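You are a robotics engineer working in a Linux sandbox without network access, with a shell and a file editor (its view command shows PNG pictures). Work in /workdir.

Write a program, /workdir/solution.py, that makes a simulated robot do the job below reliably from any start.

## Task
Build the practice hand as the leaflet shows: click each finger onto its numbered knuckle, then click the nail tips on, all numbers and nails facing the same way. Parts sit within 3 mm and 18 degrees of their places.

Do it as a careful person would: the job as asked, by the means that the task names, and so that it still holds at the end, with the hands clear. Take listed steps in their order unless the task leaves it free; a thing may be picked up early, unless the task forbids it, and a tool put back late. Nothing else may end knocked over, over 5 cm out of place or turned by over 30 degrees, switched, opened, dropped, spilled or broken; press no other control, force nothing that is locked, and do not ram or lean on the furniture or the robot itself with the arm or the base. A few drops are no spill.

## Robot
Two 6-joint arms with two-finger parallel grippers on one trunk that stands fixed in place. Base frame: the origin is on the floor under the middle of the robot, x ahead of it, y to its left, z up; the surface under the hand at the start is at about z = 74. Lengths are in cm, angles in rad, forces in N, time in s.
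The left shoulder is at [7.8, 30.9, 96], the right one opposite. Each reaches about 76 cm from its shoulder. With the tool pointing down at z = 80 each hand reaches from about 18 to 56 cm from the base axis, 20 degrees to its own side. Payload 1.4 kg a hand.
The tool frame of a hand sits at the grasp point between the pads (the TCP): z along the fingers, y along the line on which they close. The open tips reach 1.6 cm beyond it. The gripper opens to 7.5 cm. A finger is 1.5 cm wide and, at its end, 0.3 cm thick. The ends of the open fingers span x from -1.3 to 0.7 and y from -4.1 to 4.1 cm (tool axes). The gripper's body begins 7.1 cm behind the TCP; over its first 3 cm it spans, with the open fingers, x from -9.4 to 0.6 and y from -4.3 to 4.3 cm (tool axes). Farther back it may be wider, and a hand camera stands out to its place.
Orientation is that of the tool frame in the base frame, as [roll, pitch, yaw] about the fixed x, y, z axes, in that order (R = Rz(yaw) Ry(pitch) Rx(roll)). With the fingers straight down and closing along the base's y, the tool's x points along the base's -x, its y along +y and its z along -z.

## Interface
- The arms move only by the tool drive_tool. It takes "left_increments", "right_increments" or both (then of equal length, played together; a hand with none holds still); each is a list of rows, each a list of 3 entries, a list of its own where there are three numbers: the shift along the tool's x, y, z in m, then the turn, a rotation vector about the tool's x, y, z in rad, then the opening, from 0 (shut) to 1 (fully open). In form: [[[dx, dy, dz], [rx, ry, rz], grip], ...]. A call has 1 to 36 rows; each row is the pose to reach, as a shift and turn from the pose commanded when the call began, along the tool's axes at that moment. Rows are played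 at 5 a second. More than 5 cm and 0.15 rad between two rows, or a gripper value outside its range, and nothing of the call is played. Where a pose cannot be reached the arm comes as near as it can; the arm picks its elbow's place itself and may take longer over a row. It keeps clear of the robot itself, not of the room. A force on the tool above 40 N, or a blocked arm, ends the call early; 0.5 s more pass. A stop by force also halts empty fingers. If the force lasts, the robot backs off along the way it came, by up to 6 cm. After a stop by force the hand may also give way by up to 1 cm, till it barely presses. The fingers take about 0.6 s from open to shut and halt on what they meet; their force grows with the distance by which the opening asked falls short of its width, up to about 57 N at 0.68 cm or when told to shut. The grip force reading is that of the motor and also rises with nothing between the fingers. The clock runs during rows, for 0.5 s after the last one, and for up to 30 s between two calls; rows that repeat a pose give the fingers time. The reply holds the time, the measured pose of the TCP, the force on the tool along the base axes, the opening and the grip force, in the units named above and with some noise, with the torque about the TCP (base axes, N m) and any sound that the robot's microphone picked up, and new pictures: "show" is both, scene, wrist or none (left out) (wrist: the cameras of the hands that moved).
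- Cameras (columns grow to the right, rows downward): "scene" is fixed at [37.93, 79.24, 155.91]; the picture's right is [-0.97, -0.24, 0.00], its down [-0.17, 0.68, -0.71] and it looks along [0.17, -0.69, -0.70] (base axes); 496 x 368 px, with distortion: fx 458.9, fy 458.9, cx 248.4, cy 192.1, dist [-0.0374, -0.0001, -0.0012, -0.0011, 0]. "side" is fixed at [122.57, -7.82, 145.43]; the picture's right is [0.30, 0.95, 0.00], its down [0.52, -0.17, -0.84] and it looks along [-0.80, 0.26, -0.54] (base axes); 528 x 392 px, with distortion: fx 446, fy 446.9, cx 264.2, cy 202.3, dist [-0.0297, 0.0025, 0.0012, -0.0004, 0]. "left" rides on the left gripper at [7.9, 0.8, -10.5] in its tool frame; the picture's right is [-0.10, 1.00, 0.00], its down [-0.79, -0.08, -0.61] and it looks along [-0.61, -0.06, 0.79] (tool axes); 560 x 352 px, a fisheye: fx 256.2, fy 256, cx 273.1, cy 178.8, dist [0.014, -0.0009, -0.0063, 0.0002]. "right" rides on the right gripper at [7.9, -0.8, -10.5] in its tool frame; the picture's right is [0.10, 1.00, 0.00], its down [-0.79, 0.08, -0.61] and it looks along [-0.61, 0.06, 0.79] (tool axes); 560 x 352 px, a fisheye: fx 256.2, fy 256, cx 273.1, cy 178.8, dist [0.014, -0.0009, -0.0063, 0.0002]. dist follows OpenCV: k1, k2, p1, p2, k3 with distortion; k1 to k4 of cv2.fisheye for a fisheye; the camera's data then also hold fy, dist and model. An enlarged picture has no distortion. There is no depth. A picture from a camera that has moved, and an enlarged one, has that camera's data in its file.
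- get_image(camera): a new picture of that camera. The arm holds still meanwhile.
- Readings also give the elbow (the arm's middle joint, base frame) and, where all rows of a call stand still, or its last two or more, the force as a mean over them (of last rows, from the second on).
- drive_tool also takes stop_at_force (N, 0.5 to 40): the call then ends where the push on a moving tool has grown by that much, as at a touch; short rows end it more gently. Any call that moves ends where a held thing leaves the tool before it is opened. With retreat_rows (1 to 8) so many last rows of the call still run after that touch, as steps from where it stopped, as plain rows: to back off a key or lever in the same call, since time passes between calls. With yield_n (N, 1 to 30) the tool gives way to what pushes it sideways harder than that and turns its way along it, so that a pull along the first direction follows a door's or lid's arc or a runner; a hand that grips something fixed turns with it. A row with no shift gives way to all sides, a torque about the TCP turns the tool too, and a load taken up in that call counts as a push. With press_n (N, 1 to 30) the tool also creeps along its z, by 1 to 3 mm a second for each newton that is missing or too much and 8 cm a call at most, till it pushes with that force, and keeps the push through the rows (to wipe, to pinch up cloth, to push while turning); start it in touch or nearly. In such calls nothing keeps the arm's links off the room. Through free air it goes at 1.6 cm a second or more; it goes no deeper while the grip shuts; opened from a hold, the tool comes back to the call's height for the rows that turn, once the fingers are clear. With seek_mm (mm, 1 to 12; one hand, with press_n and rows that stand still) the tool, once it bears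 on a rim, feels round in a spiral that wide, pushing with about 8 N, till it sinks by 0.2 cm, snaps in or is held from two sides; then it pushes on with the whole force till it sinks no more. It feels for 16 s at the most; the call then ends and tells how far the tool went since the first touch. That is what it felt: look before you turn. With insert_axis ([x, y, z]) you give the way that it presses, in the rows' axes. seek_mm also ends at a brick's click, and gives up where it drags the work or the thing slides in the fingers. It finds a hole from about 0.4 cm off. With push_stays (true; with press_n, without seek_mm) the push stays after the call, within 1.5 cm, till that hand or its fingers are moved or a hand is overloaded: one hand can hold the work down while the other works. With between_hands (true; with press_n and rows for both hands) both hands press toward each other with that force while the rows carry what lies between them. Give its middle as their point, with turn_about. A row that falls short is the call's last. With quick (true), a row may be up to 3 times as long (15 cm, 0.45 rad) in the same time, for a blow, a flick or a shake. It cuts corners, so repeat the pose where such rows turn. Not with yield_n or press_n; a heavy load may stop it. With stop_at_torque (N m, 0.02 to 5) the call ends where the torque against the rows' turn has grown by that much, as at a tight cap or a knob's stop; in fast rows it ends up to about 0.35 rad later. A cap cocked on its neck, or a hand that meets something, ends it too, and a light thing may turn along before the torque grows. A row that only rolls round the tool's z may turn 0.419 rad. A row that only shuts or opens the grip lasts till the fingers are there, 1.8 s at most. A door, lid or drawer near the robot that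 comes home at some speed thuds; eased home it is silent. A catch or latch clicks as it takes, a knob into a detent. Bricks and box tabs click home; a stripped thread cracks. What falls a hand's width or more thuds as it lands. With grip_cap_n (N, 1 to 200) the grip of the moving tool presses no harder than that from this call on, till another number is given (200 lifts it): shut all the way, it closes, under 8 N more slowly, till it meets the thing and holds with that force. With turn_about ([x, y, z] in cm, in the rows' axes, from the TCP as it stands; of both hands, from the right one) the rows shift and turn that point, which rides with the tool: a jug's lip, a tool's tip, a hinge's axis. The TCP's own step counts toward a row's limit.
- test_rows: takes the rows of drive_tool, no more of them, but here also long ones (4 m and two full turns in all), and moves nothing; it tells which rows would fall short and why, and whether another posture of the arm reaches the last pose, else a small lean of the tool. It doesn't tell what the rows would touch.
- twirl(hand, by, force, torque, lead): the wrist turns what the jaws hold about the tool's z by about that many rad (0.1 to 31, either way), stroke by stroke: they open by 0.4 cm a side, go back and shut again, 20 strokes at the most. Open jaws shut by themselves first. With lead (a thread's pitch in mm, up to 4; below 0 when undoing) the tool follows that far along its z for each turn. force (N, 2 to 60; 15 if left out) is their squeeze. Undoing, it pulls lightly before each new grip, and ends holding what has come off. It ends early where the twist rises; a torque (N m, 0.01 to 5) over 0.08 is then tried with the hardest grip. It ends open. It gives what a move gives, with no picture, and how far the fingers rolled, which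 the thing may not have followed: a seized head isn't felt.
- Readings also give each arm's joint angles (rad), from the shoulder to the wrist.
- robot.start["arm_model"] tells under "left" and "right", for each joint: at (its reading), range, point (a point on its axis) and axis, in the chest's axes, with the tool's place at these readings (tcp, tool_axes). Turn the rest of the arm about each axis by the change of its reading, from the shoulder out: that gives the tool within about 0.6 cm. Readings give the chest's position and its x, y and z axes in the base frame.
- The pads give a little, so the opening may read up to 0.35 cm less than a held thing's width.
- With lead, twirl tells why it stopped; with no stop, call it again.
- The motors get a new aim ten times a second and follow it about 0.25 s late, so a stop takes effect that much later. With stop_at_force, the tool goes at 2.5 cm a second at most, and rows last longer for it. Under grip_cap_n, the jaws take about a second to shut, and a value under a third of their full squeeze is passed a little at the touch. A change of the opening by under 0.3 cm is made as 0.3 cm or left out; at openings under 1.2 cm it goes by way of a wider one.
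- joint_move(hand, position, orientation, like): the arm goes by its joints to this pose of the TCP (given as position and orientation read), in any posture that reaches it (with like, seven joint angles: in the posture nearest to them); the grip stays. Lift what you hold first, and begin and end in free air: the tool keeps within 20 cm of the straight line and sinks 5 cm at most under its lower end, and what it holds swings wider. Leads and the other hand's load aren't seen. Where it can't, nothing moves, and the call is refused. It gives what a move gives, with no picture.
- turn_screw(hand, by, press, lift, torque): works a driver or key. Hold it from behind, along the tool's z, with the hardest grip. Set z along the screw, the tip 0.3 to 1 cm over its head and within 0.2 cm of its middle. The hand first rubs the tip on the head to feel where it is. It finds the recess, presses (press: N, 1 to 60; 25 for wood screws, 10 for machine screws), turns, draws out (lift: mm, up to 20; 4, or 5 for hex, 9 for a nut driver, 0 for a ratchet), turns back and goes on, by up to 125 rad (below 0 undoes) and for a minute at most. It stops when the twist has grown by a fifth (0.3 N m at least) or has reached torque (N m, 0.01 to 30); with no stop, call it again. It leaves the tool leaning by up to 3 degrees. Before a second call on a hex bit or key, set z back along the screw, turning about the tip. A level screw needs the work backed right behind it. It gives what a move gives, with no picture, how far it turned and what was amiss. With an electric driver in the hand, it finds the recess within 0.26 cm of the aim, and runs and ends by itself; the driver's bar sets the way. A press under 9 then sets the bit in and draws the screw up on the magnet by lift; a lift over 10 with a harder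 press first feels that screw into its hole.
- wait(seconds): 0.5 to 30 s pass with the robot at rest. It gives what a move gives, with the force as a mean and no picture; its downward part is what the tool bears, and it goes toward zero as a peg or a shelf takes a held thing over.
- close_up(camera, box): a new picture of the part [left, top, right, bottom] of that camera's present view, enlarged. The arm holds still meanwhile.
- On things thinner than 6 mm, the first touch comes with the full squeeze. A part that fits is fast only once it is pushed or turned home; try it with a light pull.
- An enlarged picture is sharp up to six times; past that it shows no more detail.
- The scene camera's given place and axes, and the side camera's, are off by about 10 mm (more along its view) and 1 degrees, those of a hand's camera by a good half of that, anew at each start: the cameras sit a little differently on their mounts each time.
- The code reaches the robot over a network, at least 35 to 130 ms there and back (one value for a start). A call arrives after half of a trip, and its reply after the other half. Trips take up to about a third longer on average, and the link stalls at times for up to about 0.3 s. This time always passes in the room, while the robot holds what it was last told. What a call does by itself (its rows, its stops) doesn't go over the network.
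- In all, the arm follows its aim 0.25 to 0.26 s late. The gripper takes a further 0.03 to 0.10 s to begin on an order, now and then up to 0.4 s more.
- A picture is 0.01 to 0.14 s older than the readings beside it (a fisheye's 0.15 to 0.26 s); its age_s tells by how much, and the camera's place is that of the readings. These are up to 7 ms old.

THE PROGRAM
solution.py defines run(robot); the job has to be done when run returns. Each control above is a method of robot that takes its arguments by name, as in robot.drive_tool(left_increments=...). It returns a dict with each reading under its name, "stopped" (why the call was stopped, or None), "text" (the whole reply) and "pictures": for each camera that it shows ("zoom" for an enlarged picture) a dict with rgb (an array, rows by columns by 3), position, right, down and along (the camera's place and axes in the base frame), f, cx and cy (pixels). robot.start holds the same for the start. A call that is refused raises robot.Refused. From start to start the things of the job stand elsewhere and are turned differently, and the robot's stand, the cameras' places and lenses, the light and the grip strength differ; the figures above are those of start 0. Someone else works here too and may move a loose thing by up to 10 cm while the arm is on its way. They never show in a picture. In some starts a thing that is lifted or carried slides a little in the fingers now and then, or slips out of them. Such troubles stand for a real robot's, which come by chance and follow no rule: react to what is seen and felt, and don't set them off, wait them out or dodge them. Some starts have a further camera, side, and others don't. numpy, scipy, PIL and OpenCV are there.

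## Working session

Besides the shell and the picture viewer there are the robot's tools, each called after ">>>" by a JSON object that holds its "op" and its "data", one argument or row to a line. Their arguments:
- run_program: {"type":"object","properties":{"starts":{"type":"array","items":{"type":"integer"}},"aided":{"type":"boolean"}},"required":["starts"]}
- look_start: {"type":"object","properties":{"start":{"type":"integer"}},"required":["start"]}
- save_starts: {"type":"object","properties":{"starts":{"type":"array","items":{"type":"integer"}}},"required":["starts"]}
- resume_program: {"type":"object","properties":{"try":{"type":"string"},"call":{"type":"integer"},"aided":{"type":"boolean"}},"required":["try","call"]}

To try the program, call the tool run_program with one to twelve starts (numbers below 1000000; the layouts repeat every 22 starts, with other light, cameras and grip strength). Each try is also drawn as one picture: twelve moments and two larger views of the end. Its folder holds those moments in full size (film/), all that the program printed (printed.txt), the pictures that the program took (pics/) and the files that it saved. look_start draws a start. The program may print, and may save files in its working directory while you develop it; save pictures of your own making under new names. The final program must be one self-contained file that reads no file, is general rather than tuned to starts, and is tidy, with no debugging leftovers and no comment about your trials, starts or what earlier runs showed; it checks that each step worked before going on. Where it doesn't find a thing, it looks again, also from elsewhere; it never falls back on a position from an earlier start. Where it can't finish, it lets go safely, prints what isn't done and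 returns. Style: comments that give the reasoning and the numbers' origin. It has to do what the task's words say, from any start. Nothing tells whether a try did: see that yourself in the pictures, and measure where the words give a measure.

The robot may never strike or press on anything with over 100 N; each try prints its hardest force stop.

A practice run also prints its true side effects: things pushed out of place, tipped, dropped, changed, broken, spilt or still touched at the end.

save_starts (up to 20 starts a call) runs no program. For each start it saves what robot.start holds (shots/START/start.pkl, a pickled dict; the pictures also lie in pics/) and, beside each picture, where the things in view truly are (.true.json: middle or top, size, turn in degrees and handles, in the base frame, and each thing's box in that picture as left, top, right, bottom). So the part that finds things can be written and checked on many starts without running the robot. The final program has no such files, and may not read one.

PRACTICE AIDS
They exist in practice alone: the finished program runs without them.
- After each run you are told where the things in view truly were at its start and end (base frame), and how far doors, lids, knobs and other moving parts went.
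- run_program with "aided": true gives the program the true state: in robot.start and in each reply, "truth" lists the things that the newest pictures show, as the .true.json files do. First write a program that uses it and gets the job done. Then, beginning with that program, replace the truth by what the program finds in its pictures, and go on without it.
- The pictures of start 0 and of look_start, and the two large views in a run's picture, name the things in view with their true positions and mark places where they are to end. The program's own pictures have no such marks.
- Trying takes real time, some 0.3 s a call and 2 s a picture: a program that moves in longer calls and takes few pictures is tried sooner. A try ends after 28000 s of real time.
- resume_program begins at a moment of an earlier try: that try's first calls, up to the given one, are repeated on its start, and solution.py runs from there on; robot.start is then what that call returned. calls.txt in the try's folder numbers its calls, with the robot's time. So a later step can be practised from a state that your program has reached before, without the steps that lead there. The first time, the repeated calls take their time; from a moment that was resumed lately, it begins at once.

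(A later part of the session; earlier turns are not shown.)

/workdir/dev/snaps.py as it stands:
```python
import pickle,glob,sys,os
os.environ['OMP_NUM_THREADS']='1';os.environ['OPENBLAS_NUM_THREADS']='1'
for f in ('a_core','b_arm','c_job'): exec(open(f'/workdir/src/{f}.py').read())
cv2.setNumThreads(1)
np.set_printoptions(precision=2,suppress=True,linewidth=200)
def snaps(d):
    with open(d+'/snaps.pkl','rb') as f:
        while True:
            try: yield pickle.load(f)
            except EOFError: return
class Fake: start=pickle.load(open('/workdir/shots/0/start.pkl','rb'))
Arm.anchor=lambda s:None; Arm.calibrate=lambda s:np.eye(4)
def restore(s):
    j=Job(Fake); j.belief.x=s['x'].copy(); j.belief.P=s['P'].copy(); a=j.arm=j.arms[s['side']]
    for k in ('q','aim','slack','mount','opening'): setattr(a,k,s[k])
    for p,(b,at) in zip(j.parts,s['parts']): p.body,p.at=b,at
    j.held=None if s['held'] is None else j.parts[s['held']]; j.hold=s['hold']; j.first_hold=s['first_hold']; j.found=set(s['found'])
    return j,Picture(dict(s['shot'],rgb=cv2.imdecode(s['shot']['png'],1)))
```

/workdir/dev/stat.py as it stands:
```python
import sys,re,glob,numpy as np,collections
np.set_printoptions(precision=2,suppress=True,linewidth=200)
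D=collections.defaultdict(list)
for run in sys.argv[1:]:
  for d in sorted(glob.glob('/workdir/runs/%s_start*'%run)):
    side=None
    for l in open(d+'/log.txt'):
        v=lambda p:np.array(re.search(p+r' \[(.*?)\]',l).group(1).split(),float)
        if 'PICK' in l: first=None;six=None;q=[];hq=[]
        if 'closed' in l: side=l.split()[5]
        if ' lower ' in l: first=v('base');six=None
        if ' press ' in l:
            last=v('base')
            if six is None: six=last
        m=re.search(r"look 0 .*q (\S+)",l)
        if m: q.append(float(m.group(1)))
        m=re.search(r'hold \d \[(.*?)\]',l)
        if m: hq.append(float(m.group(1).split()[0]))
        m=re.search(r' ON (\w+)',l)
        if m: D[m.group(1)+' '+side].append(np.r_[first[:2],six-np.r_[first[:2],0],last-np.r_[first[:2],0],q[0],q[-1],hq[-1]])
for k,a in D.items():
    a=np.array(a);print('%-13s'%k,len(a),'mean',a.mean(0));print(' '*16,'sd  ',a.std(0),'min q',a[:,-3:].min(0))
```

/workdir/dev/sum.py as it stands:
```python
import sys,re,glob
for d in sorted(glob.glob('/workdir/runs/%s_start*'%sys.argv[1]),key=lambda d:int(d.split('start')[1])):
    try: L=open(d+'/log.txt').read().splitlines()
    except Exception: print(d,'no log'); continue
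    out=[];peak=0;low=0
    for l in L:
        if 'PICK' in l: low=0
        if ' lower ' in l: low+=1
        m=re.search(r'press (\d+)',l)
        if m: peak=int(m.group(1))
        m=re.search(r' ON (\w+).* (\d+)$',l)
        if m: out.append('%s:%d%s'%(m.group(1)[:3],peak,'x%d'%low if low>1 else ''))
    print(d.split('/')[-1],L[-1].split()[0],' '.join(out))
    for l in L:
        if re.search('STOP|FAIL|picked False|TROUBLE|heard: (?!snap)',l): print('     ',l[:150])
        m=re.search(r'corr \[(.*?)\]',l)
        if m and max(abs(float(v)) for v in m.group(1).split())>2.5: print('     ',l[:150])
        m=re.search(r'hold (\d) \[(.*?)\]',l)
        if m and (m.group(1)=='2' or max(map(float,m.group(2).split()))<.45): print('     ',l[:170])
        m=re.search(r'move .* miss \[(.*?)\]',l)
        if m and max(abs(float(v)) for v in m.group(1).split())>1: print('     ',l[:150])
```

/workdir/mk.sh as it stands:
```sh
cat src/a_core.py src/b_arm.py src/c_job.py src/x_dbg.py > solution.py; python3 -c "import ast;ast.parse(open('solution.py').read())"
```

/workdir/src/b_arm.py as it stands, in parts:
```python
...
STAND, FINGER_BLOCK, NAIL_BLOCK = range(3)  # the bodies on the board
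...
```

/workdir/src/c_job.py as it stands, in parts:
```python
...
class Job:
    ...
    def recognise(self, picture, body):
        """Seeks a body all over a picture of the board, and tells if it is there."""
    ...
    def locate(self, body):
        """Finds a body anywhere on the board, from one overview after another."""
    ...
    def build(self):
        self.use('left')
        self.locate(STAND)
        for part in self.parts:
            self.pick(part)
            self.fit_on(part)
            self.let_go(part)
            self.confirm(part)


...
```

View /workdir/pics/a.png

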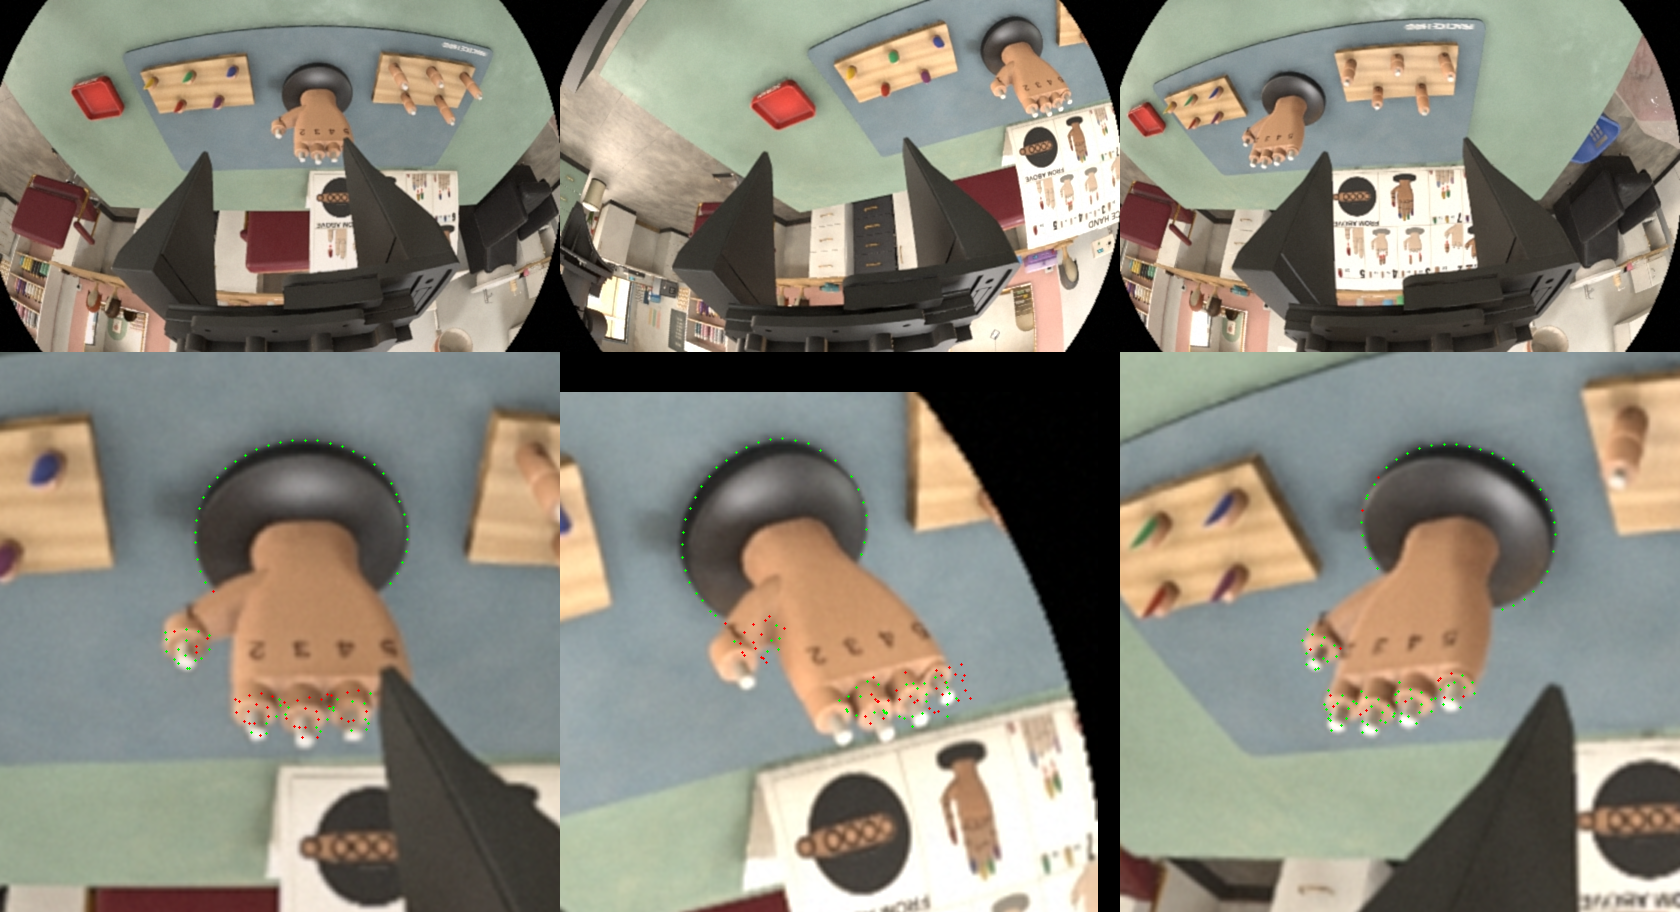

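```bash
cd /workdir && cat > dev/rec.py <<'E'
exec(open('/workdir/dev/snaps.py').read())
from multiprocessing import Pool
_match=Job.match
def match(s,*a,**k):
    r=_match(s,*a,**k); s.top=max(s.top,r[2]); return r
Job.match=match
def one(d):
    s=next(x for x in snaps(d) if x['kind']=='recognise'); out=[]
    for order in ([0],[1,0],[1,2,0]):
        j,pic=restore(s); row=[]
        for b in order:
            j.top=0; ok=j.recognise(pic,b); row.append('%.2f%s'%(j.top,' ' if ok else '!'))
        out.append(' '.join(row)+' yaw %5.1f z %.1f'%(np.degrees(j.belief.x[3]),j.belief.x[0]))
    return d.split('/')[-1].ljust(13)+' | '.join(out)
if __name__=='__main__':
    for l in Pool(2).map(one,[os.path.dirname(f) for f in sorted(glob.glob('/workdir/runs/02[6789]_start*/snaps.pkl'))]): print(l)
E
time python3 dev/rec.py
```

```text
027_start0   0.77  yaw   3.0 z 74.7 | 0.72  0.75  yaw   0.9 z 74.6 | 0.72  0.79  0.75  yaw   1.2 z 74.6
027_start101 0.75  yaw   0.1 z 74.8 | 0.83  0.75  yaw   2.2 z 74.8 | 0.83  0.85  0.75  yaw   3.3 z 74.8
027_start102 0.79  yaw  -4.7 z 74.7 | 0.83  0.79  yaw  -4.5 z 74.7 | 0.83  0.82  0.79  yaw  -3.7 z 74.7
027_start103 0.81  yaw  -0.3 z 74.9 | 0.80  0.80  yaw  -1.6 z 74.9 | 0.80  0.84  0.81  yaw  -0.9 z 74.9
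027_start104 0.78  yaw  -1.9 z 75.0 | 0.81  0.80  yaw  -0.1 z 75.0 | 0.81  0.80  0.80  yaw   1.4 z 75.0
027_start105 0.78  yaw   2.6 z 74.7 | 0.77  0.76  yaw   2.2 z 74.5 | 0.77  0.88  0.74  yaw   2.1 z 74.5
027_start106 0.69  yaw   1.5 z 74.8 | 0.74  0.69  yaw   0.7 z 74.8 | 0.74  0.75  0.69  yaw   1.0 z 74.8
027_start107 0.69  yaw  -4.1 z 75.1 | 0.72  0.72  yaw  -2.8 z 75.1 | 0.72  0.78  0.72  yaw  -3.0 z 75.1
027_start108 0.77  yaw  -2.5 z 74.9 | 0.82  0.78  yaw  -2.4 z 74.9 | 0.82  0.80  0.77  yaw  -1.9 z 74.9
027_start109 0.79  yaw   1.3 z 74.8 | 0.84  0.79  yaw   1.5 z 74.7 | 0.84  0.89  0.79  yaw   0.4 z 74.7
027_start111 0.78  yaw  -0.4 z 74.6 | 0.80  0.78  yaw  -2.2 z 74.5 | 0.80  0.81  0.78  yaw  -2.4 z 74.5
027_start115 0.78  yaw  -6.3 z 74.7 | 0.79  0.79  yaw  -5.6 z 74.8 | 0.79  0.76  0.80  yaw  -5.6 z 74.8
028_start104 0.79  yaw  -2.5 z 75.0 | 0.82  0.82  yaw  -0.6 z 75.0 | 0.82  0.81  0.82  yaw  -0.5 z 75.0
028_start105 0.75  yaw   2.6 z 74.7 | 0.77  0.76  yaw   1.7 z 74.5 | 0.77  0.83  0.75  yaw   1.7 z 74.5
028_start120 0.72  yaw   6.0 z 74.5 | 0.71  0.72  yaw   7.7 z 74.4 | 0.71  0.75  0.73  yaw   8.5 z 74.4
028_start121 0.71  yaw  -1.9 z 74.8 | 0.75  0.72  yaw  -3.2 z 74.8 | 0.75  0.78  0.71  yaw  -3.4 z 74.8
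028_start122 0.74  yaw   0.4 z 74.7 | 0.75  0.73  yaw  -0.4 z 74.7 | 0.75  0.78  0.74  yaw   2.0 z 74.6
028_start123 0.73  yaw   1.9 z 74.9 | 0.78  0.74  yaw   4.1 z 74.9 | 0.78  0.75  0.74  yaw   3.7 z 74.9
028_start126 0.72  yaw  -0.7 z 74.9 | 0.76  0.74  yaw  -0.5 z 74.9 | 0.76  0.74  0.74  yaw  -1.8 z 75.0
028_start127 0.80  yaw   3.9 z 74.6 | 0.78  0.81  yaw   4.1 z 74.5 | 0.78  0.81  0.79  yaw   3.0 z 74.4
028_start132 0.77  yaw   1.3 z 74.7 | 0.76  0.77  yaw   1.5 z 74.6 | 0.76  0.79  0.76  yaw   2.9 z 74.6
028_start137 0.71  yaw  -3.2 z 74.4 | 0.73  0.72  yaw  -5.3 z 74.7 | 0.73  0.70  0.72  yaw  -3.8 z 74.7
028_start139 0.73  yaw  -2.1 z 74.8 | 0.75  0.73  yaw  -2.3 z 74.8 | 0.75  0.74  0.73  yaw  -2.7 z 74.8
028_start140 0.78  yaw   0.3 z 74.8 | 0.80  0.79  yaw   0.9 z 74.7 | 0.80  0.86  0.77  yaw   1.1 z 74.7
029_start141 0.70  yaw   2.9 z 74.6 | 0.75  0.69  yaw   4.5 z 74.6 | 0.75  0.72  0.68  yaw   4.3 z 74.6
029_start142 0.72  yaw   5.9 z 74.5 | 0.71  0.71  yaw   7.1 z 74.5 | 0.71  0.75  0.71  yaw   7.1 z 74.5
029_start143 0.69  yaw  -3.5 z 74.8 | 0.76  0.70  yaw  -1.7 z 74.7 | 0.76  0.73  0.70  yaw  -2.3 z 74.8
029_start144 0.74  yaw   2.3 z 74.7 | 0.75  0.72  yaw   2.4 z 74.7 | 0.75  0.75  0.71  yaw   2.2 z 74.7
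029_start145 0.74  yaw   3.5 z 74.9 | 0.80  0.76  yaw   2.8 z 74.9 | 0.80  0.81  0.75  yaw   2.6 z 74.9
029_start146 0.75  yaw  -4.2 z 74.6 | 0.76  0.75  yaw  -2.9 z 74.6 | 0.76  0.79  0.75  yaw  -3.4 z 74.6
029_start147 0.74  yaw  -0.3 z 74.9 | 0.77  0.74  yaw  -0.4 z 74.9 | 0.77  0.81  0.74  yaw  -0.2 z 74.9
029_start148 0.51! yaw   0.0 z 74.8 | 0.72  0.73  yaw  -0.2 z 75.1 | 0.72  0.76  0.73  yaw  -0.1 z 75.1
029_start150 0.75  yaw  -0.3 z 74.8 | 0.78  0.75  yaw   1.8 z 74.8 | 0.78  0.79  0.74  yaw   1.8 z 74.8
029_start151 0.65  yaw  -5.2 z 74.4 | 0.77  0.75  yaw  -2.3 z 75.2 | 0.77  0.79  0.75  yaw  -2.6 z 75.2
029_start159 0.80  yaw  -5.9 z 74.6 | 0.79  0.80  yaw  -5.2 z 74.7 | 0.79  0.77  0.80  yaw  -5.3 z 74.7
029_start181 0.79  yaw  -5.9 z 74.7 | 0.80  0.78  yaw  -5.1 z 74.7 | 0.80  0.76  0.78  yaw  -4.1 z 74.6
real	2m5.722s
user	3m51.644s
sys	0m0.227s
```

```bash
cd /workdir && python3 - <<'E'
p='src/c_job.py'; s=open(p).read()
s=s.replace("""        self.locate(STAND)
        for part in self.parts:""","""        self.locate(FINGER_BLOCK)  # its long edges tell the camera's tilt, without which the knuckles are hard to match
        self.locate(STAND)
        for part in self.parts:""")
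open(p,'w').write(s)
E
sh mk.sh; awk 'length>120' src/a_core.py src/b_arm.py src/c_job.py; python3 dev/dry.py 0 2>&1 | tail -2
```

```text
20 0.0 [51.2  17.45] l-45 l-58 l-64 r14 r60 l-60 l-62 l-66 280s
21 0.0 [47.19 12.15] l-45 l-58 l-64 r14 r60 l-60 l-62 l-66 278s
```

>>> {"op": "run_program", "data": {
  "starts": [151,148,152,153,154,155,156,157,158,160,161,162]
}}

```text
start 151: the program ran to its end; ended at 480 s after 266 calls; force stops 0; side effects: none; picture: runs/035_start151/film.png
truly, at the start (base frame, cm): practice hand stand middle [47.0, 13.3, 82.5], turned -92.0 degrees; practice thumb middle [41.3, 33.2, 78.4], turned -92.0 degrees; red nail tip middle [45.6, -9.4, 78.0], turned -92.0 degrees; practice index finger middle [41.1, 26.2, 79.1], turned -92.0 degrees; blue nail tip middle [40.3, 1.3, 78.0], turned -92.0 degrees; practice middle finger middle [47.0, 36.6, 79.6], turned -92.0 degrees; yellow nail tip middle [39.9, -12.7, 78.0], turned -92.0 degrees; practice ring finger middle [41.5, 40.2, 79.3], turned -92.0 degrees; green nail tip middle [40.1, -5.7, 78.0], turned -92.0 degrees; practice little finger middle [46.8, 29.6, 78.6], turned -92.0 degrees; purple nail tip middle [45.8, -2.4, 78.0], turned -92.0 degrees; nail peg block middle [43.0, -5.8, 75.8], turned -92.0 degrees; scrap tray middle [43.5, -27.5, 75.2], turned -90.0 degrees; finger peg block middle [44.1, 33.2, 76.0], turned -92.0 degrees; practice hand board middle [52.1, 13.9, 74.4], turned -92.0 degrees
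truly, at the end (base frame, cm): practice hand stand middle [47.1, 13.3, 82.5], turned -92.0 degrees; practice thumb middle [46.9, 7.7, 86.4], turned -91.0 degrees; red nail tip middle [46.8, 7.7, 89.7], turned -91.0 degrees; practice index finger middle [47.0, 10.8, 91.6], turned -91.0 degrees; blue nail tip middle [46.9, 10.8, 95.6], turned -92.0 degrees; practice middle finger middle [47.1, 13.0, 92.5], turned -91.0 degrees; yellow nail tip middle [47.0, 13.0, 97.0], turned -92.0 degrees; practice ring finger middle [47.1, 15.1, 92.0], turned -92.0 degrees; green nail tip middle [47.1, 15.1, 96.2], turned -91.0 degrees; practice little finger middle [47.2, 17.2, 90.4], turned -88.0 degrees; purple nail tip middle [47.1, 17.3, 93.9], turned -91.0 degrees; finger peg block middle [44.1, 33.1, 76.0], turned -92.0 degrees; scrap tray middle [43.5, -27.5, 75.2], turned -90.0 degrees

start 148: the program ran to its end; ended at 512 s after 278 calls; force stops 0; side effects: none; picture: runs/035_start148/film.png
truly, at the start (base frame, cm): practice hand stand middle [51.8, 19.2, 82.5], turned -89.0 degrees; practice thumb middle [45.0, 38.8, 78.4], turned -89.0 degrees; red nail tip middle [51.6, -3.6, 78.0], turned -89.0 degrees; practice index finger middle [45.1, 31.8, 79.1], turned -89.0 degrees; blue nail tip middle [45.7, 6.8, 78.0], turned -89.0 degrees; practice middle finger middle [50.5, 42.4, 79.6], turned -89.0 degrees; yellow nail tip middle [46.0, -7.2, 78.0], turned -89.0 degrees; practice ring finger middle [44.8, 45.8, 79.3], turned -89.0 degrees; green nail tip middle [45.9, -0.2, 78.0], turned -89.0 degrees; practice little finger middle [50.7, 35.4, 78.6], turned -89.0 degrees; purple nail tip middle [51.4, 3.4, 78.0], turned -89.0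 degrees; nail peg block middle [48.7, -0.1, 75.8], turned -89.0 degrees; finger peg block middle [47.8, 38.9, 76.0], turned -89.0 degrees; scrap tray middle [48.5, -22.5, 75.2], turned -90.0 degrees
truly, at the end (base frame, cm): practice hand stand middle [51.8, 19.2, 82.5], turned -89.0 degrees; practice thumb middle [51.9, 13.6, 86.4], turned -91.0 degrees; red nail tip middle [51.9, 13.5, 89.7], turned -87.0 degrees; practice index finger middle [51.8, 16.7, 91.6], turned -87.0 degrees; blue nail tip middle [51.8, 16.7, 95.6], turned -89.0 degrees; practice middle finger middle [51.8, 18.9, 92.5], turned -89.0 degrees; yellow nail tip middle [51.8, 18.9, 97.0], turned -89.0 degrees; practice ring finger middle [51.7, 21.0, 92.0], turned -89.0 degrees; green nail tip middle [51.8, 21.0, 96.2], turned -90.0 degrees; practice little finger middle [51.7, 23.1, 90.4], turned -87.0 degrees; purple nail tip middle [51.7, 23.1, 93.9], turned -88.0 degrees; finger peg block middle [47.7, 38.8, 76.0], turned -89.0 degrees; scrap tray middle [48.5, -22.5, 75.2], turned -90.0 degrees

start 152: the program ran to its end; ended at 482 s after 274 calls; force stops 0; side effects: none; picture: runs/035_start152/film.png
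truly, at the start (base frame, cm): practice hand stand middle [51.2, 16.7, 82.5], turned -90.0 degrees; practice thumb middle [45.0, 36.4, 78.4], turned -90.0 degrees; red nail tip middle [50.4, -6.1, 78.0], turned -90.0 degrees; practice index finger middle [45.0, 29.4, 79.1], turned -90.0 degrees; blue nail tip middle [44.8, 4.4, 78.0], turned -90.0 degrees; practice middle finger middle [50.6, 39.9, 79.6], turned -90.0 degrees; yellow nail tip middle [44.8, -9.6, 78.0], turned -90.0 degrees; practice ring finger middle [45.0, 43.4, 79.3], turned -90.0 degrees; green nail tip middle [44.8, -2.6, 78.0], turned -90.0 degrees; practice little finger middle [50.6, 32.9, 78.6], turned -90.0 degrees; purple nail tip middle [50.4, 0.9, 78.0], turned -90.0 degrees; nail peg block middle [47.7, -2.6, 75.8], turned -90.0 degrees; finger peg block middle [47.8, 36.4, 76.0], turned -90.0 degrees; scrap tray middle [48.5, -22.5, 75.2], turned -90.0 degrees
truly, at the end (base frame, cm): practice hand stand middle [51.3, 16.7, 82.5], turned -90.0 degrees; practice thumb middle [51.2, 11.0, 86.4], turned -90.0 degrees; red nail tip middle [51.2, 11.0, 89.7], turned -90.0 degrees; practice index finger middle [51.2, 14.2, 91.6], turned -88.0 degrees; blue nail tip middle [51.2, 14.2, 95.6], turned -90.0 degrees; practice middle finger middle [51.3, 16.3, 92.5], turned -90.0 degrees; yellow nail tip middle [51.2, 16.3, 97.0], turned -91.0 degrees; practice ring finger middle [51.3, 18.5, 92.0], turned -91.0 degrees; green nail tip middle [51.2, 18.5, 96.2], turned -89.0 degrees; practice little finger middle [51.3, 20.6, 90.4], turned -89.0 degrees; purple nail tip middle [51.2, 20.6, 93.9], turned -90.0 degrees; finger peg block middle [47.7, 36.4, 76.0], turned -90.0 degrees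; scrap tray middle [48.5, -22.5, 75.2], turned -90.0 degrees

start 153: the program ran to its end; ended at 521 s after 296 calls; force stops 0; side effects: none; picture: runs/035_start153/film.png
truly, at the start (base frame, cm): practice hand stand middle [47.2, 11.4, 82.5], turned -89.0 degrees; practice thumb middle [40.5, 31.0, 78.4], turned -89.0 degrees; red nail tip middle [47.0, -11.4, 78.0], turned -89.0 degrees; practice index finger middle [40.7, 24.0, 79.1], turned -89.0 degrees; blue nail tip middle [41.1, -1.0, 78.0], turned -89.0 degrees; practice middle finger middle [46.0, 34.6, 79.6], turned -89.0 degrees; yellow nail tip middle [41.4, -15.0, 78.0], turned -89.0 degrees; practice ring finger middle [40.4, 38.0, 79.3], turned -89.0 degrees; green nail tip middle [41.3, -8.0, 78.0], turned -89.0 degrees; practice little finger middle [46.2, 27.6, 78.6], turned -89.0 degrees; purple nail tip middle [46.8, -4.4, 78.0], turned -89.0 degrees; nail peg block middle [44.1, -7.9, 75.8], turned -89.0 degrees; scrap tray middle [43.5, -27.5, 75.2], turned -90.0 degrees; finger peg block middle [43.3, 31.1, 76.0], turned -89.0 degrees
truly, at the end (base frame, cm): practice hand stand middle [47.2, 11.4, 82.5], turned -89.0 degrees; practice thumb middle [47.3, 5.8, 86.4], turned -89.0 degrees; red nail tip middle [47.3, 5.7, 89.7], turned -88.0 degrees; practice index finger middle [47.3, 8.9, 91.6], turned -86.0 degrees; blue nail tip middle [47.2, 8.9, 95.6], turned -88.0 degrees; practice middle finger middle [47.2, 11.1, 92.5], turned -90.0 degrees; yellow nail tip middle [47.2, 11.1, 97.0], turned -89.0 degrees; practice ring finger middle [47.2, 13.2, 92.0], turned -93.0 degrees; green nail tip middle [47.2, 13.2, 96.2], turned -89.0 degrees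; practice little finger middle [47.2, 15.3, 90.4], turned -87.0 degrees; purple nail tip middle [47.1, 15.3, 93.9], turned -90.0 degrees; finger peg block middle [43.3, 31.1, 76.0], turned -89.0 degrees; scrap tray middle [43.5, -27.5, 75.2], turned -90.0 degrees

start 154: the program ran to its end; ended at 548 s after 305 calls; force stops 0; side effects: none; picture: runs/035_start154/film.png
truly, at the start (base frame, cm): practice hand stand middle [51.9, 6.1, 82.5], turned -89.0 degrees; practice thumb middle [45.2, 25.7, 78.4], turned -89.0 degrees; red nail tip middle [51.7, -16.7, 78.0], turned -89.0 degrees; practice index finger middle [45.3, 18.7, 79.1], turned -89.0 degrees; blue nail tip middle [45.8, -6.3, 78.0], turned -89.0 degrees; practice middle finger middle [50.7, 29.3, 79.6], turned -89.0 degrees; yellow nail tip middle [46.1, -20.3, 78.0], turned -89.0 degrees; practice ring finger middle [45.0, 32.7, 79.3], turned -89.0 degrees; green nail tip middle [46.0, -13.3, 78.0], turned -89.0 degrees; practice little finger middle [50.8, 22.3, 78.6], turned -89.0 degrees; purple nail tip middle [51.5, -9.7, 78.0], turned -89.0 degrees; nail peg block middle [48.8, -13.2, 75.8], turned -89.0 degrees; finger peg block middle [48.0, 25.8, 76.0], turned -89.0 degrees; scrap tray middle [48.5, -32.5, 75.2], turned -90.0 degrees
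truly, at the end (base frame, cm): practice hand stand middle [51.9, 6.1, 82.5], turned -89.0 degrees; practice thumb middle [52.0, 0.4, 86.4], turned -89.0 degrees; red nail tip middle [52.0, 0.4, 89.7], turned -88.0 degrees; practice index finger middle [52.0, 3.6, 91.6], turned -85.0 degrees; blue nail tip middle [51.9, 3.6, 95.6], turned -88.0 degrees; practice middle finger middle [51.9, 5.7, 92.5], turned -88.0 degrees; yellow nail tip middle [51.9, 5.8, 97.0], turned -89.0 degrees; practice ring finger middle [51.9, 7.9, 92.0], turned -89.0 degrees; green nail tip middle [51.9, 7.9, 96.2], turned -88.0 degrees; practice little finger middle [51.8, 10.0, 90.4], turned -88.0 degrees; purple nail tip middle [51.8, 10.0, 93.9], turned -89.0 degrees; scrap tray middle [48.5, -32.5, 75.2], turned -90.0 degrees; finger peg block middle [47.9, 25.8, 76.0], turned -89.0 degrees

start 155: the program ran to its end; ended at 519 s after 286 calls; force stops 0; side effects: none; picture: runs/035_start155/film.png
truly, at the start (base frame, cm): practice hand stand middle [52.7, 16.6, 82.5], turned -90.0 degrees; practice thumb middle [46.5, 36.4, 78.4], turned -90.0 degrees; red nail tip middle [51.8, -6.1, 78.0], turned -90.0 degrees; practice index finger middle [46.5, 29.4, 79.1], turned -90.0 degrees; blue nail tip middle [46.3, 4.4, 78.0], turned -90.0 degrees; practice middle finger middle [52.1, 39.9, 79.6], turned -90.0 degrees; yellow nail tip middle [46.2, -9.6, 78.0], turned -90.0 degrees; practice ring finger middle [46.6, 43.4, 79.3], turned -90.0 degrees; green nail tip middle [46.2, -2.6, 78.0], turned -90.0 degrees; practice little finger middle [52.1, 32.9, 78.6], turned -90.0 degrees; purple nail tip middle [51.9, 0.9, 78.0], turned -90.0 degrees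; scrap tray middle [48.5, -22.5, 75.2], turned -90.0 degrees; nail peg block middle [49.1, -2.6, 75.8], turned -90.0 degrees; finger peg block middle [49.3, 36.4, 76.0], turned -90.0 degrees; practice hand board middle [57.7, 17.4, 74.4], turned -90.0 degrees
truly, at the end (base frame, cm): practice hand stand middle [52.7, 16.7, 82.5], turned -90.0 degrees; practice thumb middle [52.7, 11.0, 86.4], turned -90.0 degrees; red nail tip middle [52.6, 11.0, 89.7], turned -90.0 degrees; practice index finger middle [52.7, 14.2, 91.6], turned -88.0 degrees; blue nail tip middle [52.6, 14.2, 95.6], turned -91.0 degrees; practice middle finger middle [52.7, 16.3, 92.5], turned -92.0 degrees; yellow nail tip middle [52.7, 16.3, 97.0], turned -91.0 degrees; practice ring finger middle [52.7, 18.5, 92.0], turned -91.0 degrees; green nail tip middle [52.7, 18.5, 96.2], turned -91.0 degrees; practice little finger middle [52.7, 20.6, 90.4], turned -88.0 degrees; purple nail tip middle [52.7, 20.6, 93.9], turned -91.0 degrees; finger peg block middle [49.2, 36.4, 76.0], turned -90.0 degrees

start 156: the program ran to its end; ended at 489 s after 279 calls; force stops 0; side effects: none; picture: runs/035_start156/film.png
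truly, at the start (base frame, cm): practice hand stand middle [51.1, 10.6, 82.5], turned -92.0 degrees; practice thumb middle [45.4, 30.6, 78.4], turned -92.0 degrees; red nail tip middle [49.6, -12.1, 78.0], turned -92.0 degrees; practice index finger middle [45.2, 23.6, 79.1], turned -92.0 degrees; blue nail tip middle [44.3, -1.4, 78.0], turned -92.0 degrees; practice middle finger middle [51.1, 33.9, 79.6], turned -92.0 degrees; yellow nail tip middle [43.8, -15.4, 78.0], turned -92.0 degrees; practice ring finger middle [45.7, 37.6, 79.3], turned -92.0 degrees; green nail tip middle [44.1, -8.4, 78.0], turned -92.0 degrees; practice little finger middle [50.9, 26.9, 78.6], turned -92.0 degrees; purple nail tip middle [49.8, -5.1, 78.0], turned -92.0 degrees; nail peg block middle [46.9, -8.5, 75.8], turned -92.0 degrees; finger peg block middle [48.2, 30.5, 76.0], turned -92.0 degrees; scrap tray middle [48.5, -32.5, 75.2], turned -90.0 degrees; practice hand board middle [56.1, 11.2, 74.4], turned -92.0 degrees
truly, at the end (base frame, cm): practice hand stand middle [51.1, 10.6, 82.5], turned -92.0 degrees; practice thumb middle [50.9, 5.0, 86.4], turned -91.0 degrees; red nail tip middle [50.8, 5.0, 89.7], turned -91.0 degrees; practice index finger middle [51.0, 8.1, 91.6], turned -93.0 degrees; blue nail tip middle [50.9, 8.1, 95.6], turned -91.0 degrees; practice middle finger middle [51.1, 10.3, 92.5], turned -91.0 degrees; yellow nail tip middle [51.0, 10.3, 97.0], turned -92.0 degrees; practice ring finger middle [51.1, 12.4, 92.0], turned -92.0 degrees; green nail tip middle [51.2, 12.4, 96.3], turned -92.0 degrees; practice little finger middle [51.2, 14.5, 90.4], turned -91.0 degrees; purple nail tip middle [51.2, 14.5, 93.9], turned -92.0 degrees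; scrap tray middle [48.5, -32.5, 75.2], turned -90.0 degrees; finger peg block middle [48.1, 30.5, 76.0], turned -92.0 degrees

start 157: the program ran to its end; ended at 501 s after 280 calls; force stops 0; side effects: none; picture: runs/035_start157/film.png
truly, at the start (base frame, cm): practice hand stand middle [52.0, 14.2, 82.5], turned -89.0 degrees; practice thumb middle [45.4, 33.8, 78.4], turned -89.0 degrees; red nail tip middle [51.6, -8.6, 78.0], turned -89.0 degrees; practice index finger middle [45.5, 26.8, 79.1], turned -89.0 degrees; blue nail tip middle [45.9, 1.8, 78.0], turned -89.0 degrees; practice middle finger middle [50.9, 37.4, 79.6], turned -89.0 degrees; yellow nail tip middle [46.1, -12.2, 78.0], turned -89.0 degrees; practice ring finger middle [45.2, 40.8, 79.3], turned -89.0 degrees; green nail tip middle [46.0, -5.2, 78.0], turned -89.0 degrees; practice little finger middle [51.0, 30.4, 78.6], turned -89.0 degrees; purple nail tip middle [51.5, -1.6, 78.0], turned -89.0 degrees; finger peg block middle [48.2, 33.9, 76.0], turned -89.0 degrees; scrap tray middle [48.5, -27.5, 75.2], turned -90.0 degrees
truly, at the end (base frame, cm): practice hand stand middle [52.0, 14.2, 82.5], turned -89.0 degrees; practice thumb middle [52.1, 8.5, 86.4], turned -89.0 degrees; red nail tip middle [52.1, 8.5, 89.7], turned -89.0 degrees; practice index finger middle [52.1, 11.7, 91.6], turned -86.0 degrees; blue nail tip middle [52.0, 11.7, 95.6], turned -87.0 degrees; practice middle finger middle [52.0, 13.8, 92.5], turned -88.0 degrees; yellow nail tip middle [52.0, 13.8, 97.0], turned -89.0 degrees; practice ring finger middle [52.0, 16.0, 92.0], turned -90.0 degrees; green nail tip middle [52.0, 16.0, 96.2], turned -89.0 degrees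; practice little finger middle [52.0, 18.1, 90.4], turned -84.0 degrees; purple nail tip middle [51.9, 18.1, 93.9], turned -88.0 degrees; finger peg block middle [48.1, 33.9, 76.0], turned -90.0 degrees; scrap tray middle [48.5, -27.5, 75.2], turned -90.0 degrees

start 158: the program ran to its end; ended at 497 s after 284 calls; force stops 0; side effects: none; picture: runs/035_start158/film.png
truly, at the start (base frame, cm): practice hand stand middle [51.3, 16.9, 82.5], turned -92.0 degrees; practice thumb middle [45.6, 36.8, 78.4], turned -92.0 degrees; red nail tip middle [49.9, -5.8, 78.0], turned -92.0 degrees; practice index finger middle [45.4, 29.8, 79.1], turned -92.0 degrees; blue nail tip middle [44.6, 4.8, 78.0], turned -92.0 degrees; practice middle finger middle [51.4, 40.1, 79.6], turned -92.0 degrees; yellow nail tip middle [44.2, -9.2, 78.0], turned -92.0 degrees; practice ring finger middle [45.9, 43.8, 79.3], turned -92.0 degrees; green nail tip middle [44.4, -2.2, 78.0], turned -92.0 degrees; practice little finger middle [51.1, 33.1, 78.6], turned -92.0 degrees; purple nail tip middle [50.1, 1.2, 78.0], turned -92.0 degrees; nail peg block middle [47.2, -2.3, 75.8], turned -92.0 degrees; finger peg block middle [48.4, 36.7, 76.0], turned -92.0 degrees; scrap tray middle [48.5, -22.5, 75.2], turned -90.0 degrees
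truly, at the end (base frame, cm): practice hand stand middle [51.3, 16.9, 82.5], turned -92.0 degrees; practice thumb middle [51.2, 11.2, 86.4], turned -92.0 degrees; red nail tip middle [51.1, 11.2, 89.7], turned -94.0 degrees; practice index finger middle [51.3, 14.4, 91.6], turned -92.0 degrees; blue nail tip middle [51.2, 14.4, 95.6], turned -92.0 degrees; practice middle finger middle [51.3, 16.5, 92.5], turned -93.0 degrees; yellow nail tip middle [51.3, 16.5, 97.0], turned -92.0 degrees; practice ring finger middle [51.4, 18.7, 92.0], turned -93.0 degrees; green nail tip middle [51.4, 18.7, 96.2], turned -92.0 degrees; practice little finger middle [51.5, 20.8, 90.4], turned -88.0 degrees; purple nail tip middle [51.4, 20.8, 93.9], turned -92.0 degrees; finger peg block middle [48.4, 36.7, 76.0], turned -92.0 degrees

start 160: the program ran to its end; ended at 510 s after 281 calls; force stops 0; side effects: none; picture: runs/035_start160/film.png
truly, at the start (base frame, cm): practice hand stand middle [51.4, 7.0, 82.5], turned -92.0 degrees; practice thumb middle [45.7, 26.9, 78.4], turned -92.0 degrees; red nail tip middle [49.9, -15.7, 78.0], turned -92.0 degrees; practice index finger middle [45.5, 19.9, 79.1], turned -92.0 degrees; blue nail tip middle [44.7, -5.1, 78.0], turned -92.0 degrees; practice middle finger middle [51.4, 30.2, 79.6], turned -92.0 degrees; yellow nail tip middle [44.2, -19.1, 78.0], turned -92.0 degrees; practice ring finger middle [45.9, 33.9, 79.3], turned -92.0 degrees; green nail tip middle [44.4, -12.1, 78.0], turned -92.0 degrees; practice little finger middle [51.2, 23.2, 78.6], turned -92.0 degrees; purple nail tip middle [50.1, -8.7, 78.0], turned -92.0 degrees; nail peg block middle [47.3, -12.2, 75.8],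 turned -92.0 degrees; finger peg block middle [48.5, 26.8, 76.0], turned -92.0 degrees; scrap tray middle [48.5, -37.5, 75.2], turned -90.0 degrees
truly, at the end (base frame, cm): practice hand stand middle [51.4, 7.0, 82.5], turned -92.0 degrees; practice thumb middle [51.2, 1.3, 86.4], turned -93.0 degrees; red nail tip middle [51.2, 1.3, 89.7], turned -92.0 degrees; practice index finger middle [51.3, 4.5, 91.6], turned -90.0 degrees; blue nail tip middle [51.3, 4.5, 95.6], turned -90.0 degrees; practice middle finger middle [51.4, 6.6, 92.5], turned -92.0 degrees; yellow nail tip middle [51.3, 6.6, 97.0], turned -92.0 degrees; practice ring finger middle [51.4, 8.8, 92.0], turned -92.0 degrees; green nail tip middle [51.4, 8.8, 96.2], turned -92.0 degrees; practice little finger middle [51.5, 10.9, 90.4], turned -88.0 degrees; purple nail tip middle [51.4, 11.0, 93.9], turned -96.0 degrees; scrap tray middle [48.5, -37.5, 75.2], turned -90.0 degrees; finger peg block middle [48.4, 26.8, 76.0], turned -92.0 degrees

start 161: the program ran to its end; ended at 521 s after 302 calls; force stops 0; side effects: none; picture: runs/035_start161/film.png
truly, at the start (base frame, cm): practice hand stand middle [51.7, 22.0, 82.5], turned -88.0 degrees; practice thumb middle [44.8, 41.5, 78.4], turned -88.0 degrees; red nail tip middle [51.6, -0.8, 78.0], turned -88.0 degrees; practice index finger middle [45.0, 34.5, 79.1], turned -88.0 degrees; blue nail tip middle [45.7, 9.6, 78.0], turned -88.0 degrees; practice middle finger middle [50.3, 45.2, 79.6], turned -88.0 degrees; yellow nail tip middle [46.1, -4.4, 78.0], turned -88.0 degrees; practice ring finger middle [44.6, 48.5, 79.3], turned -88.0 degrees; green nail tip middle [45.9, 2.6, 78.0], turned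 -88.0 degrees; practice little finger middle [50.5, 38.2, 78.6], turned -88.0 degrees; purple nail tip middle [51.4, 6.2, 78.0], turned -88.0 degrees; scrap tray middle [48.5, -17.5, 75.2], turned -90.0 degrees; nail peg block middle [48.7, 2.6, 75.8], turned -88.0 degrees; finger peg block middle [47.6, 41.6, 76.0], turned -88.0 degrees
truly, at the end (base frame, cm): practice hand stand middle [51.7, 22.0, 82.5], turned -88.0 degrees; practice thumb middle [51.9, 16.3, 86.4], turned -88.0 degrees; red nail tip middle [51.8, 16.3, 89.7], turned -90.0 degrees; practice index finger middle [51.8, 19.5, 91.6], turned -87.0 degrees; blue nail tip middle [51.7, 19.6, 95.6], turned -89.0 degrees; practice middle finger middle [51.7, 21.6, 92.5], turned -89.0 degrees; yellow nail tip middle [51.7, 21.6, 97.0], turned -88.0 degrees; practice ring finger middle [51.6, 23.8, 92.0], turned -89.0 degrees; green nail tip middle [51.6, 23.8, 96.2], turned -86.0 degrees; practice little finger middle [51.6, 25.9, 90.4], turned -87.0 degrees; purple nail tip middle [51.5, 25.9, 93.9], turned -88.0 degrees; finger peg block middle [47.5, 41.6, 76.0], turned -88.0 degrees

start 162: the program ran to its end; ended at 529 s after 288 calls; force stops 0; side effects: none; picture: runs/035_start162/film.png
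truly, at the start (base frame, cm): practice hand stand middle [52.0, 2.7, 82.5], turned -88.0 degrees; practice thumb middle [45.1, 22.2, 78.4], turned -88.0 degrees; red nail tip middle [52.0, -20.1, 78.0], turned -88.0 degrees; practice index finger middle [45.3, 15.3, 79.1], turned -88.0 degrees; blue nail tip middle [46.1, -9.7, 78.0], turned -88.0 degrees; practice middle finger middle [50.6, 25.9, 79.6], turned -88.0 degrees; yellow nail tip middle [46.5, -23.7, 78.0], turned -88.0 degrees; practice ring finger middle [44.9, 29.2, 79.3], turned -88.0 degrees; green nail tip middle [46.3, -16.7, 78.0], turned -88.0 degrees; practice little finger middle [50.8, 18.9, 78.6], turned -88.0 degrees; purple nail tip middle [51.8, -13.1, 78.0], turned -88.0 degrees; finger peg block middle [47.9, 22.3, 76.0], turned -88.0 degrees; scrap tray middle [48.5, -37.5, 75.2], turned -90.0 degrees
truly, at the end (base frame, cm): practice hand stand middle [52.1, 2.7, 82.5], turned -88.0 degrees; practice thumb middle [52.2, -3.0, 86.4], turned -90.0 degrees; red nail tip middle [52.2, -3.0, 89.7], turned -88.0 degrees; practice index finger middle [52.1, 0.2, 91.6], turned -88.0 degrees; blue nail tip middle [52.1, 0.2, 95.6], turned -88.0 degrees; practice middle finger middle [52.1, 2.3, 92.5], turned -88.0 degrees; yellow nail tip middle [52.0, 2.4, 97.0], turned -87.0 degrees; practice ring finger middle [52.0, 4.5, 92.0], turned -89.0 degrees; green nail tip middle [52.0, 4.5, 96.2], turned -88.0 degrees; practice little finger middle [51.9, 6.6, 90.4], turned -87.0 degrees; purple nail tip middle [51.9, 6.6, 93.9], turned -87.0 degrees; scrap tray middle [48.5, -37.5, 75.2], turned -90.0 degrees; finger peg block middle [47.8, 22.4, 76.0], turned -88.0 degrees
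```

```bash
cd /workdir && cp -r src src_035 && python3 dev/sum.py 035; grep -c "heard: snap" runs/035_*/log.txt | tr '\n' ' ' | sed 's#runs/035_start##g; s#/log.txt##g'; echo; python3 dev/stat.py 028 029 035; grep -h "closed" runs/035_*/log.txt | sed 's/.*\[//; s/\]//' | python3 -c "
import sys,numpy as np
a=np.array([l.split() for l in sys.stdin if len(l.split())==3],float);print(a.mean(0),a.std(0),abs(a).max(0))"
```

```text
035_start148 511.7 thu:22 ind:22 lit:16 mid:22 rin:22 red:16 blu:22 pur:13 yel:22 gre:22
035_start151 479.5 thu:22 ind:22 lit:16 mid:22 rin:16 red:22 blu:22 pur:13 yel:22 gre:13
035_start152 482.3 thu:16 ind:22 lit:16 mid:16 rin:22 red:16 blu:16 pur:22 yel:13 gre:22
035_start153 521.3 thu:22 ind:22 lit:22 mid:27 rin:22 red:13 blu:16 pur:27 yel:22 gre:27
035_start154 548.4 thu:16 ind:22 lit:22 mid:27 rin:22 red:22 blu:16 pur:22 yel:22 gre:22
035_start155 518.8 thu:22 ind:22 lit:22 mid:27 rin:22 red:22 blu:22 pur:22 yel:27 gre:13
       328.7  488  17      hold 2 [0.68 0.78] [ 0.04 -0.1   0.  ] [-0.2  2.3] loose [ 0.04 -0.1   0.  ] BASE [-2.64 -0.59  1.72] [-0.4  2.3 -0.4] blue  1.6
035_start156 488.9 thu:22 ind:16 lit:22 mid:16 rin:16 red:27 blu:22 pur:16 yel:13 gre:13
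       299.5  438  17      hold 2 [0.77 0.86] [-0.04  0.08  0.02] [-0.2  1.7] loose [-0.04  0.08  0.02] BASE [-3.15  0.04  1.63] [-0.4  2.   0.6] blue  1.58
035_start157 501.5 thu:22 ind:16 lit:22 mid:22 rin:22 red:27 blu:22 pur:22 yel:27 gre:22
035_start158 496.7 thu:22 ind:22 lit:22 mid:22 rin:27 red:16 blu:16 pur:16 yel:16 gre:22
035_start160 509.6 thu:16 ind:22 lit:27 mid:22 rin:16 red:13 blu:22 pur:22 yel:22 gre:13
       232.6  326  14 #132  look 2 w q 0.31 corr [0. 0. 0.] FAIL
035_start161 520.5 thu:22 ind:16 lit:22 mid:22 rin:27 red:16 blu:27 pur:22 yel:13 gre:27
035_start162 529.0 thu:27 ind:22 lit:22 mid:27 rin:22 red:13 blu:22 pur:22 yel:22 gre:22
       409.9  616  19 closed FAIL left 1.59 [ 0.05 -0.28  0.52]
148:10 151:10 152:10 153:10 154:10 155:10 156:10 157:10 158:10 160:10 161:10 162:10 
thumb left    36 mean [-0.02  0.04  0.04 -0.07  0.11  0.02 -0.09  0.02  0.72  0.75  0.81]
                 sd   [0.04 0.04 0.04 0.06 0.07 0.04 0.07 0.04 0.03 0.02 0.03] min q [0.65 0.7  0.75]
index left    36 mean [ 0.    0.01  0.04 -0.02  0.1   0.01 -0.01  0.01  0.72  0.74  0.73]
                 sd   [0.04 0.05 0.05 0.04 0.06 0.04 0.05 0.03 0.03 0.02 0.03] min q [0.65 0.7  0.65]
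little left   36 mean [ 0.01 -0.03  0.06 -0.01  0.09  0.05  0.01  0.    0.69  0.74  0.69]
                 sd   [0.03 0.05 0.03 0.04 0.06 0.02 0.05 0.04 0.03 0.02 0.03] min q [0.6  0.7  0.61]
middle left   36 mean [-0.02 -0.01  0.02  0.02  0.13 -0.03  0.08  0.02  0.71  0.68  0.75]
                 sd   [0.05 0.06 0.05 0.07 0.05 0.06 0.06 0.04 0.03 0.02 0.04] min q [0.64 0.63 0.67]
ring left     36 mean [-0.01 -0.04  0.01  0.01  0.07 -0.05  0.04 -0.02  0.69  0.68  0.7 ]
                 sd   [0.04 0.04 0.05 0.05 0.06 0.05 0.05 0.04 0.03 0.03 0.03] min q [0.63 0.64 0.64]
red right     31 mean [ 0.03 -0.04 -0.01  0.05  0.61 -0.    0.02  0.03  0.65  0.66  0.81]
                 sd   [0.05 0.06 0.04 0.05 0.07 0.06 0.07 0.04 0.05 0.03 0.02] min q [0.52 0.61 0.75]
blue left     13 mean [ 0.05 -0.1   0.01  0.01  0.54  0.01 -0.01 -0.03  0.7   0.63  0.75]
                 sd   [0.03 0.05 0.03 0.02 0.06 0.03 0.05 0.05 0.02 0.02 0.03] min q [0.68 0.57 0.71]
purple left   35 mean [ 0.08 -0.08  0.03  0.04  0.58  0.02  0.05  0.02  0.66  0.72  0.65]
                 sd   [0.04 0.05 0.03 0.03 0.04 0.03 0.06 0.05 0.04 0.02 0.02] min q [0.6  0.67 0.58]
yellow left   34 mean [ 0.04 -0.06  0.04  0.04  0.58  0.03  0.05 -0.01  0.69  0.66  0.65]
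                 sd   [0.04 0.05 0.03 0.04 0.05 0.04 0.06 0.04 0.03 0.03 0.03] min q [0.63 0.6  0.57]
green left    34 mean [-0.    0.    0.02  0.06  0.6   0.01  0.07  0.03  0.68  0.68  0.65]
                 sd   [0.04 0.06 0.04 0.05 0.04 0.04 0.08 0.05 0.03 0.03 0.03] min q [0.61 0.6  0.58]
blue right    23 mean [ 0.06  0.04  0.05 -0.01  0.61  0.05 -0.03 -0.02  0.61  0.61  0.8 ]
                 sd   [0.04 0.04 0.04 0.05 0.06 0.05 0.05 0.02 0.04 0.03 0.03] min q [0.56 0.56 0.74]
red left      5 mean [-0.02  0.03  0.02 -0.05  0.63  0.   -0.05  0.05  0.71  0.73  0.83]
                 sd   [0.02 0.03 0.03 0.05 0.03 0.03 0.09 0.03 0.03 0.01 0.02] min q [0.66 0.71 0.79]
[ 0.0068595  -0.01272727  0.02404959] [0.05604061 0.06353238 0.09146718] [0.19 0.28 0.52]
```

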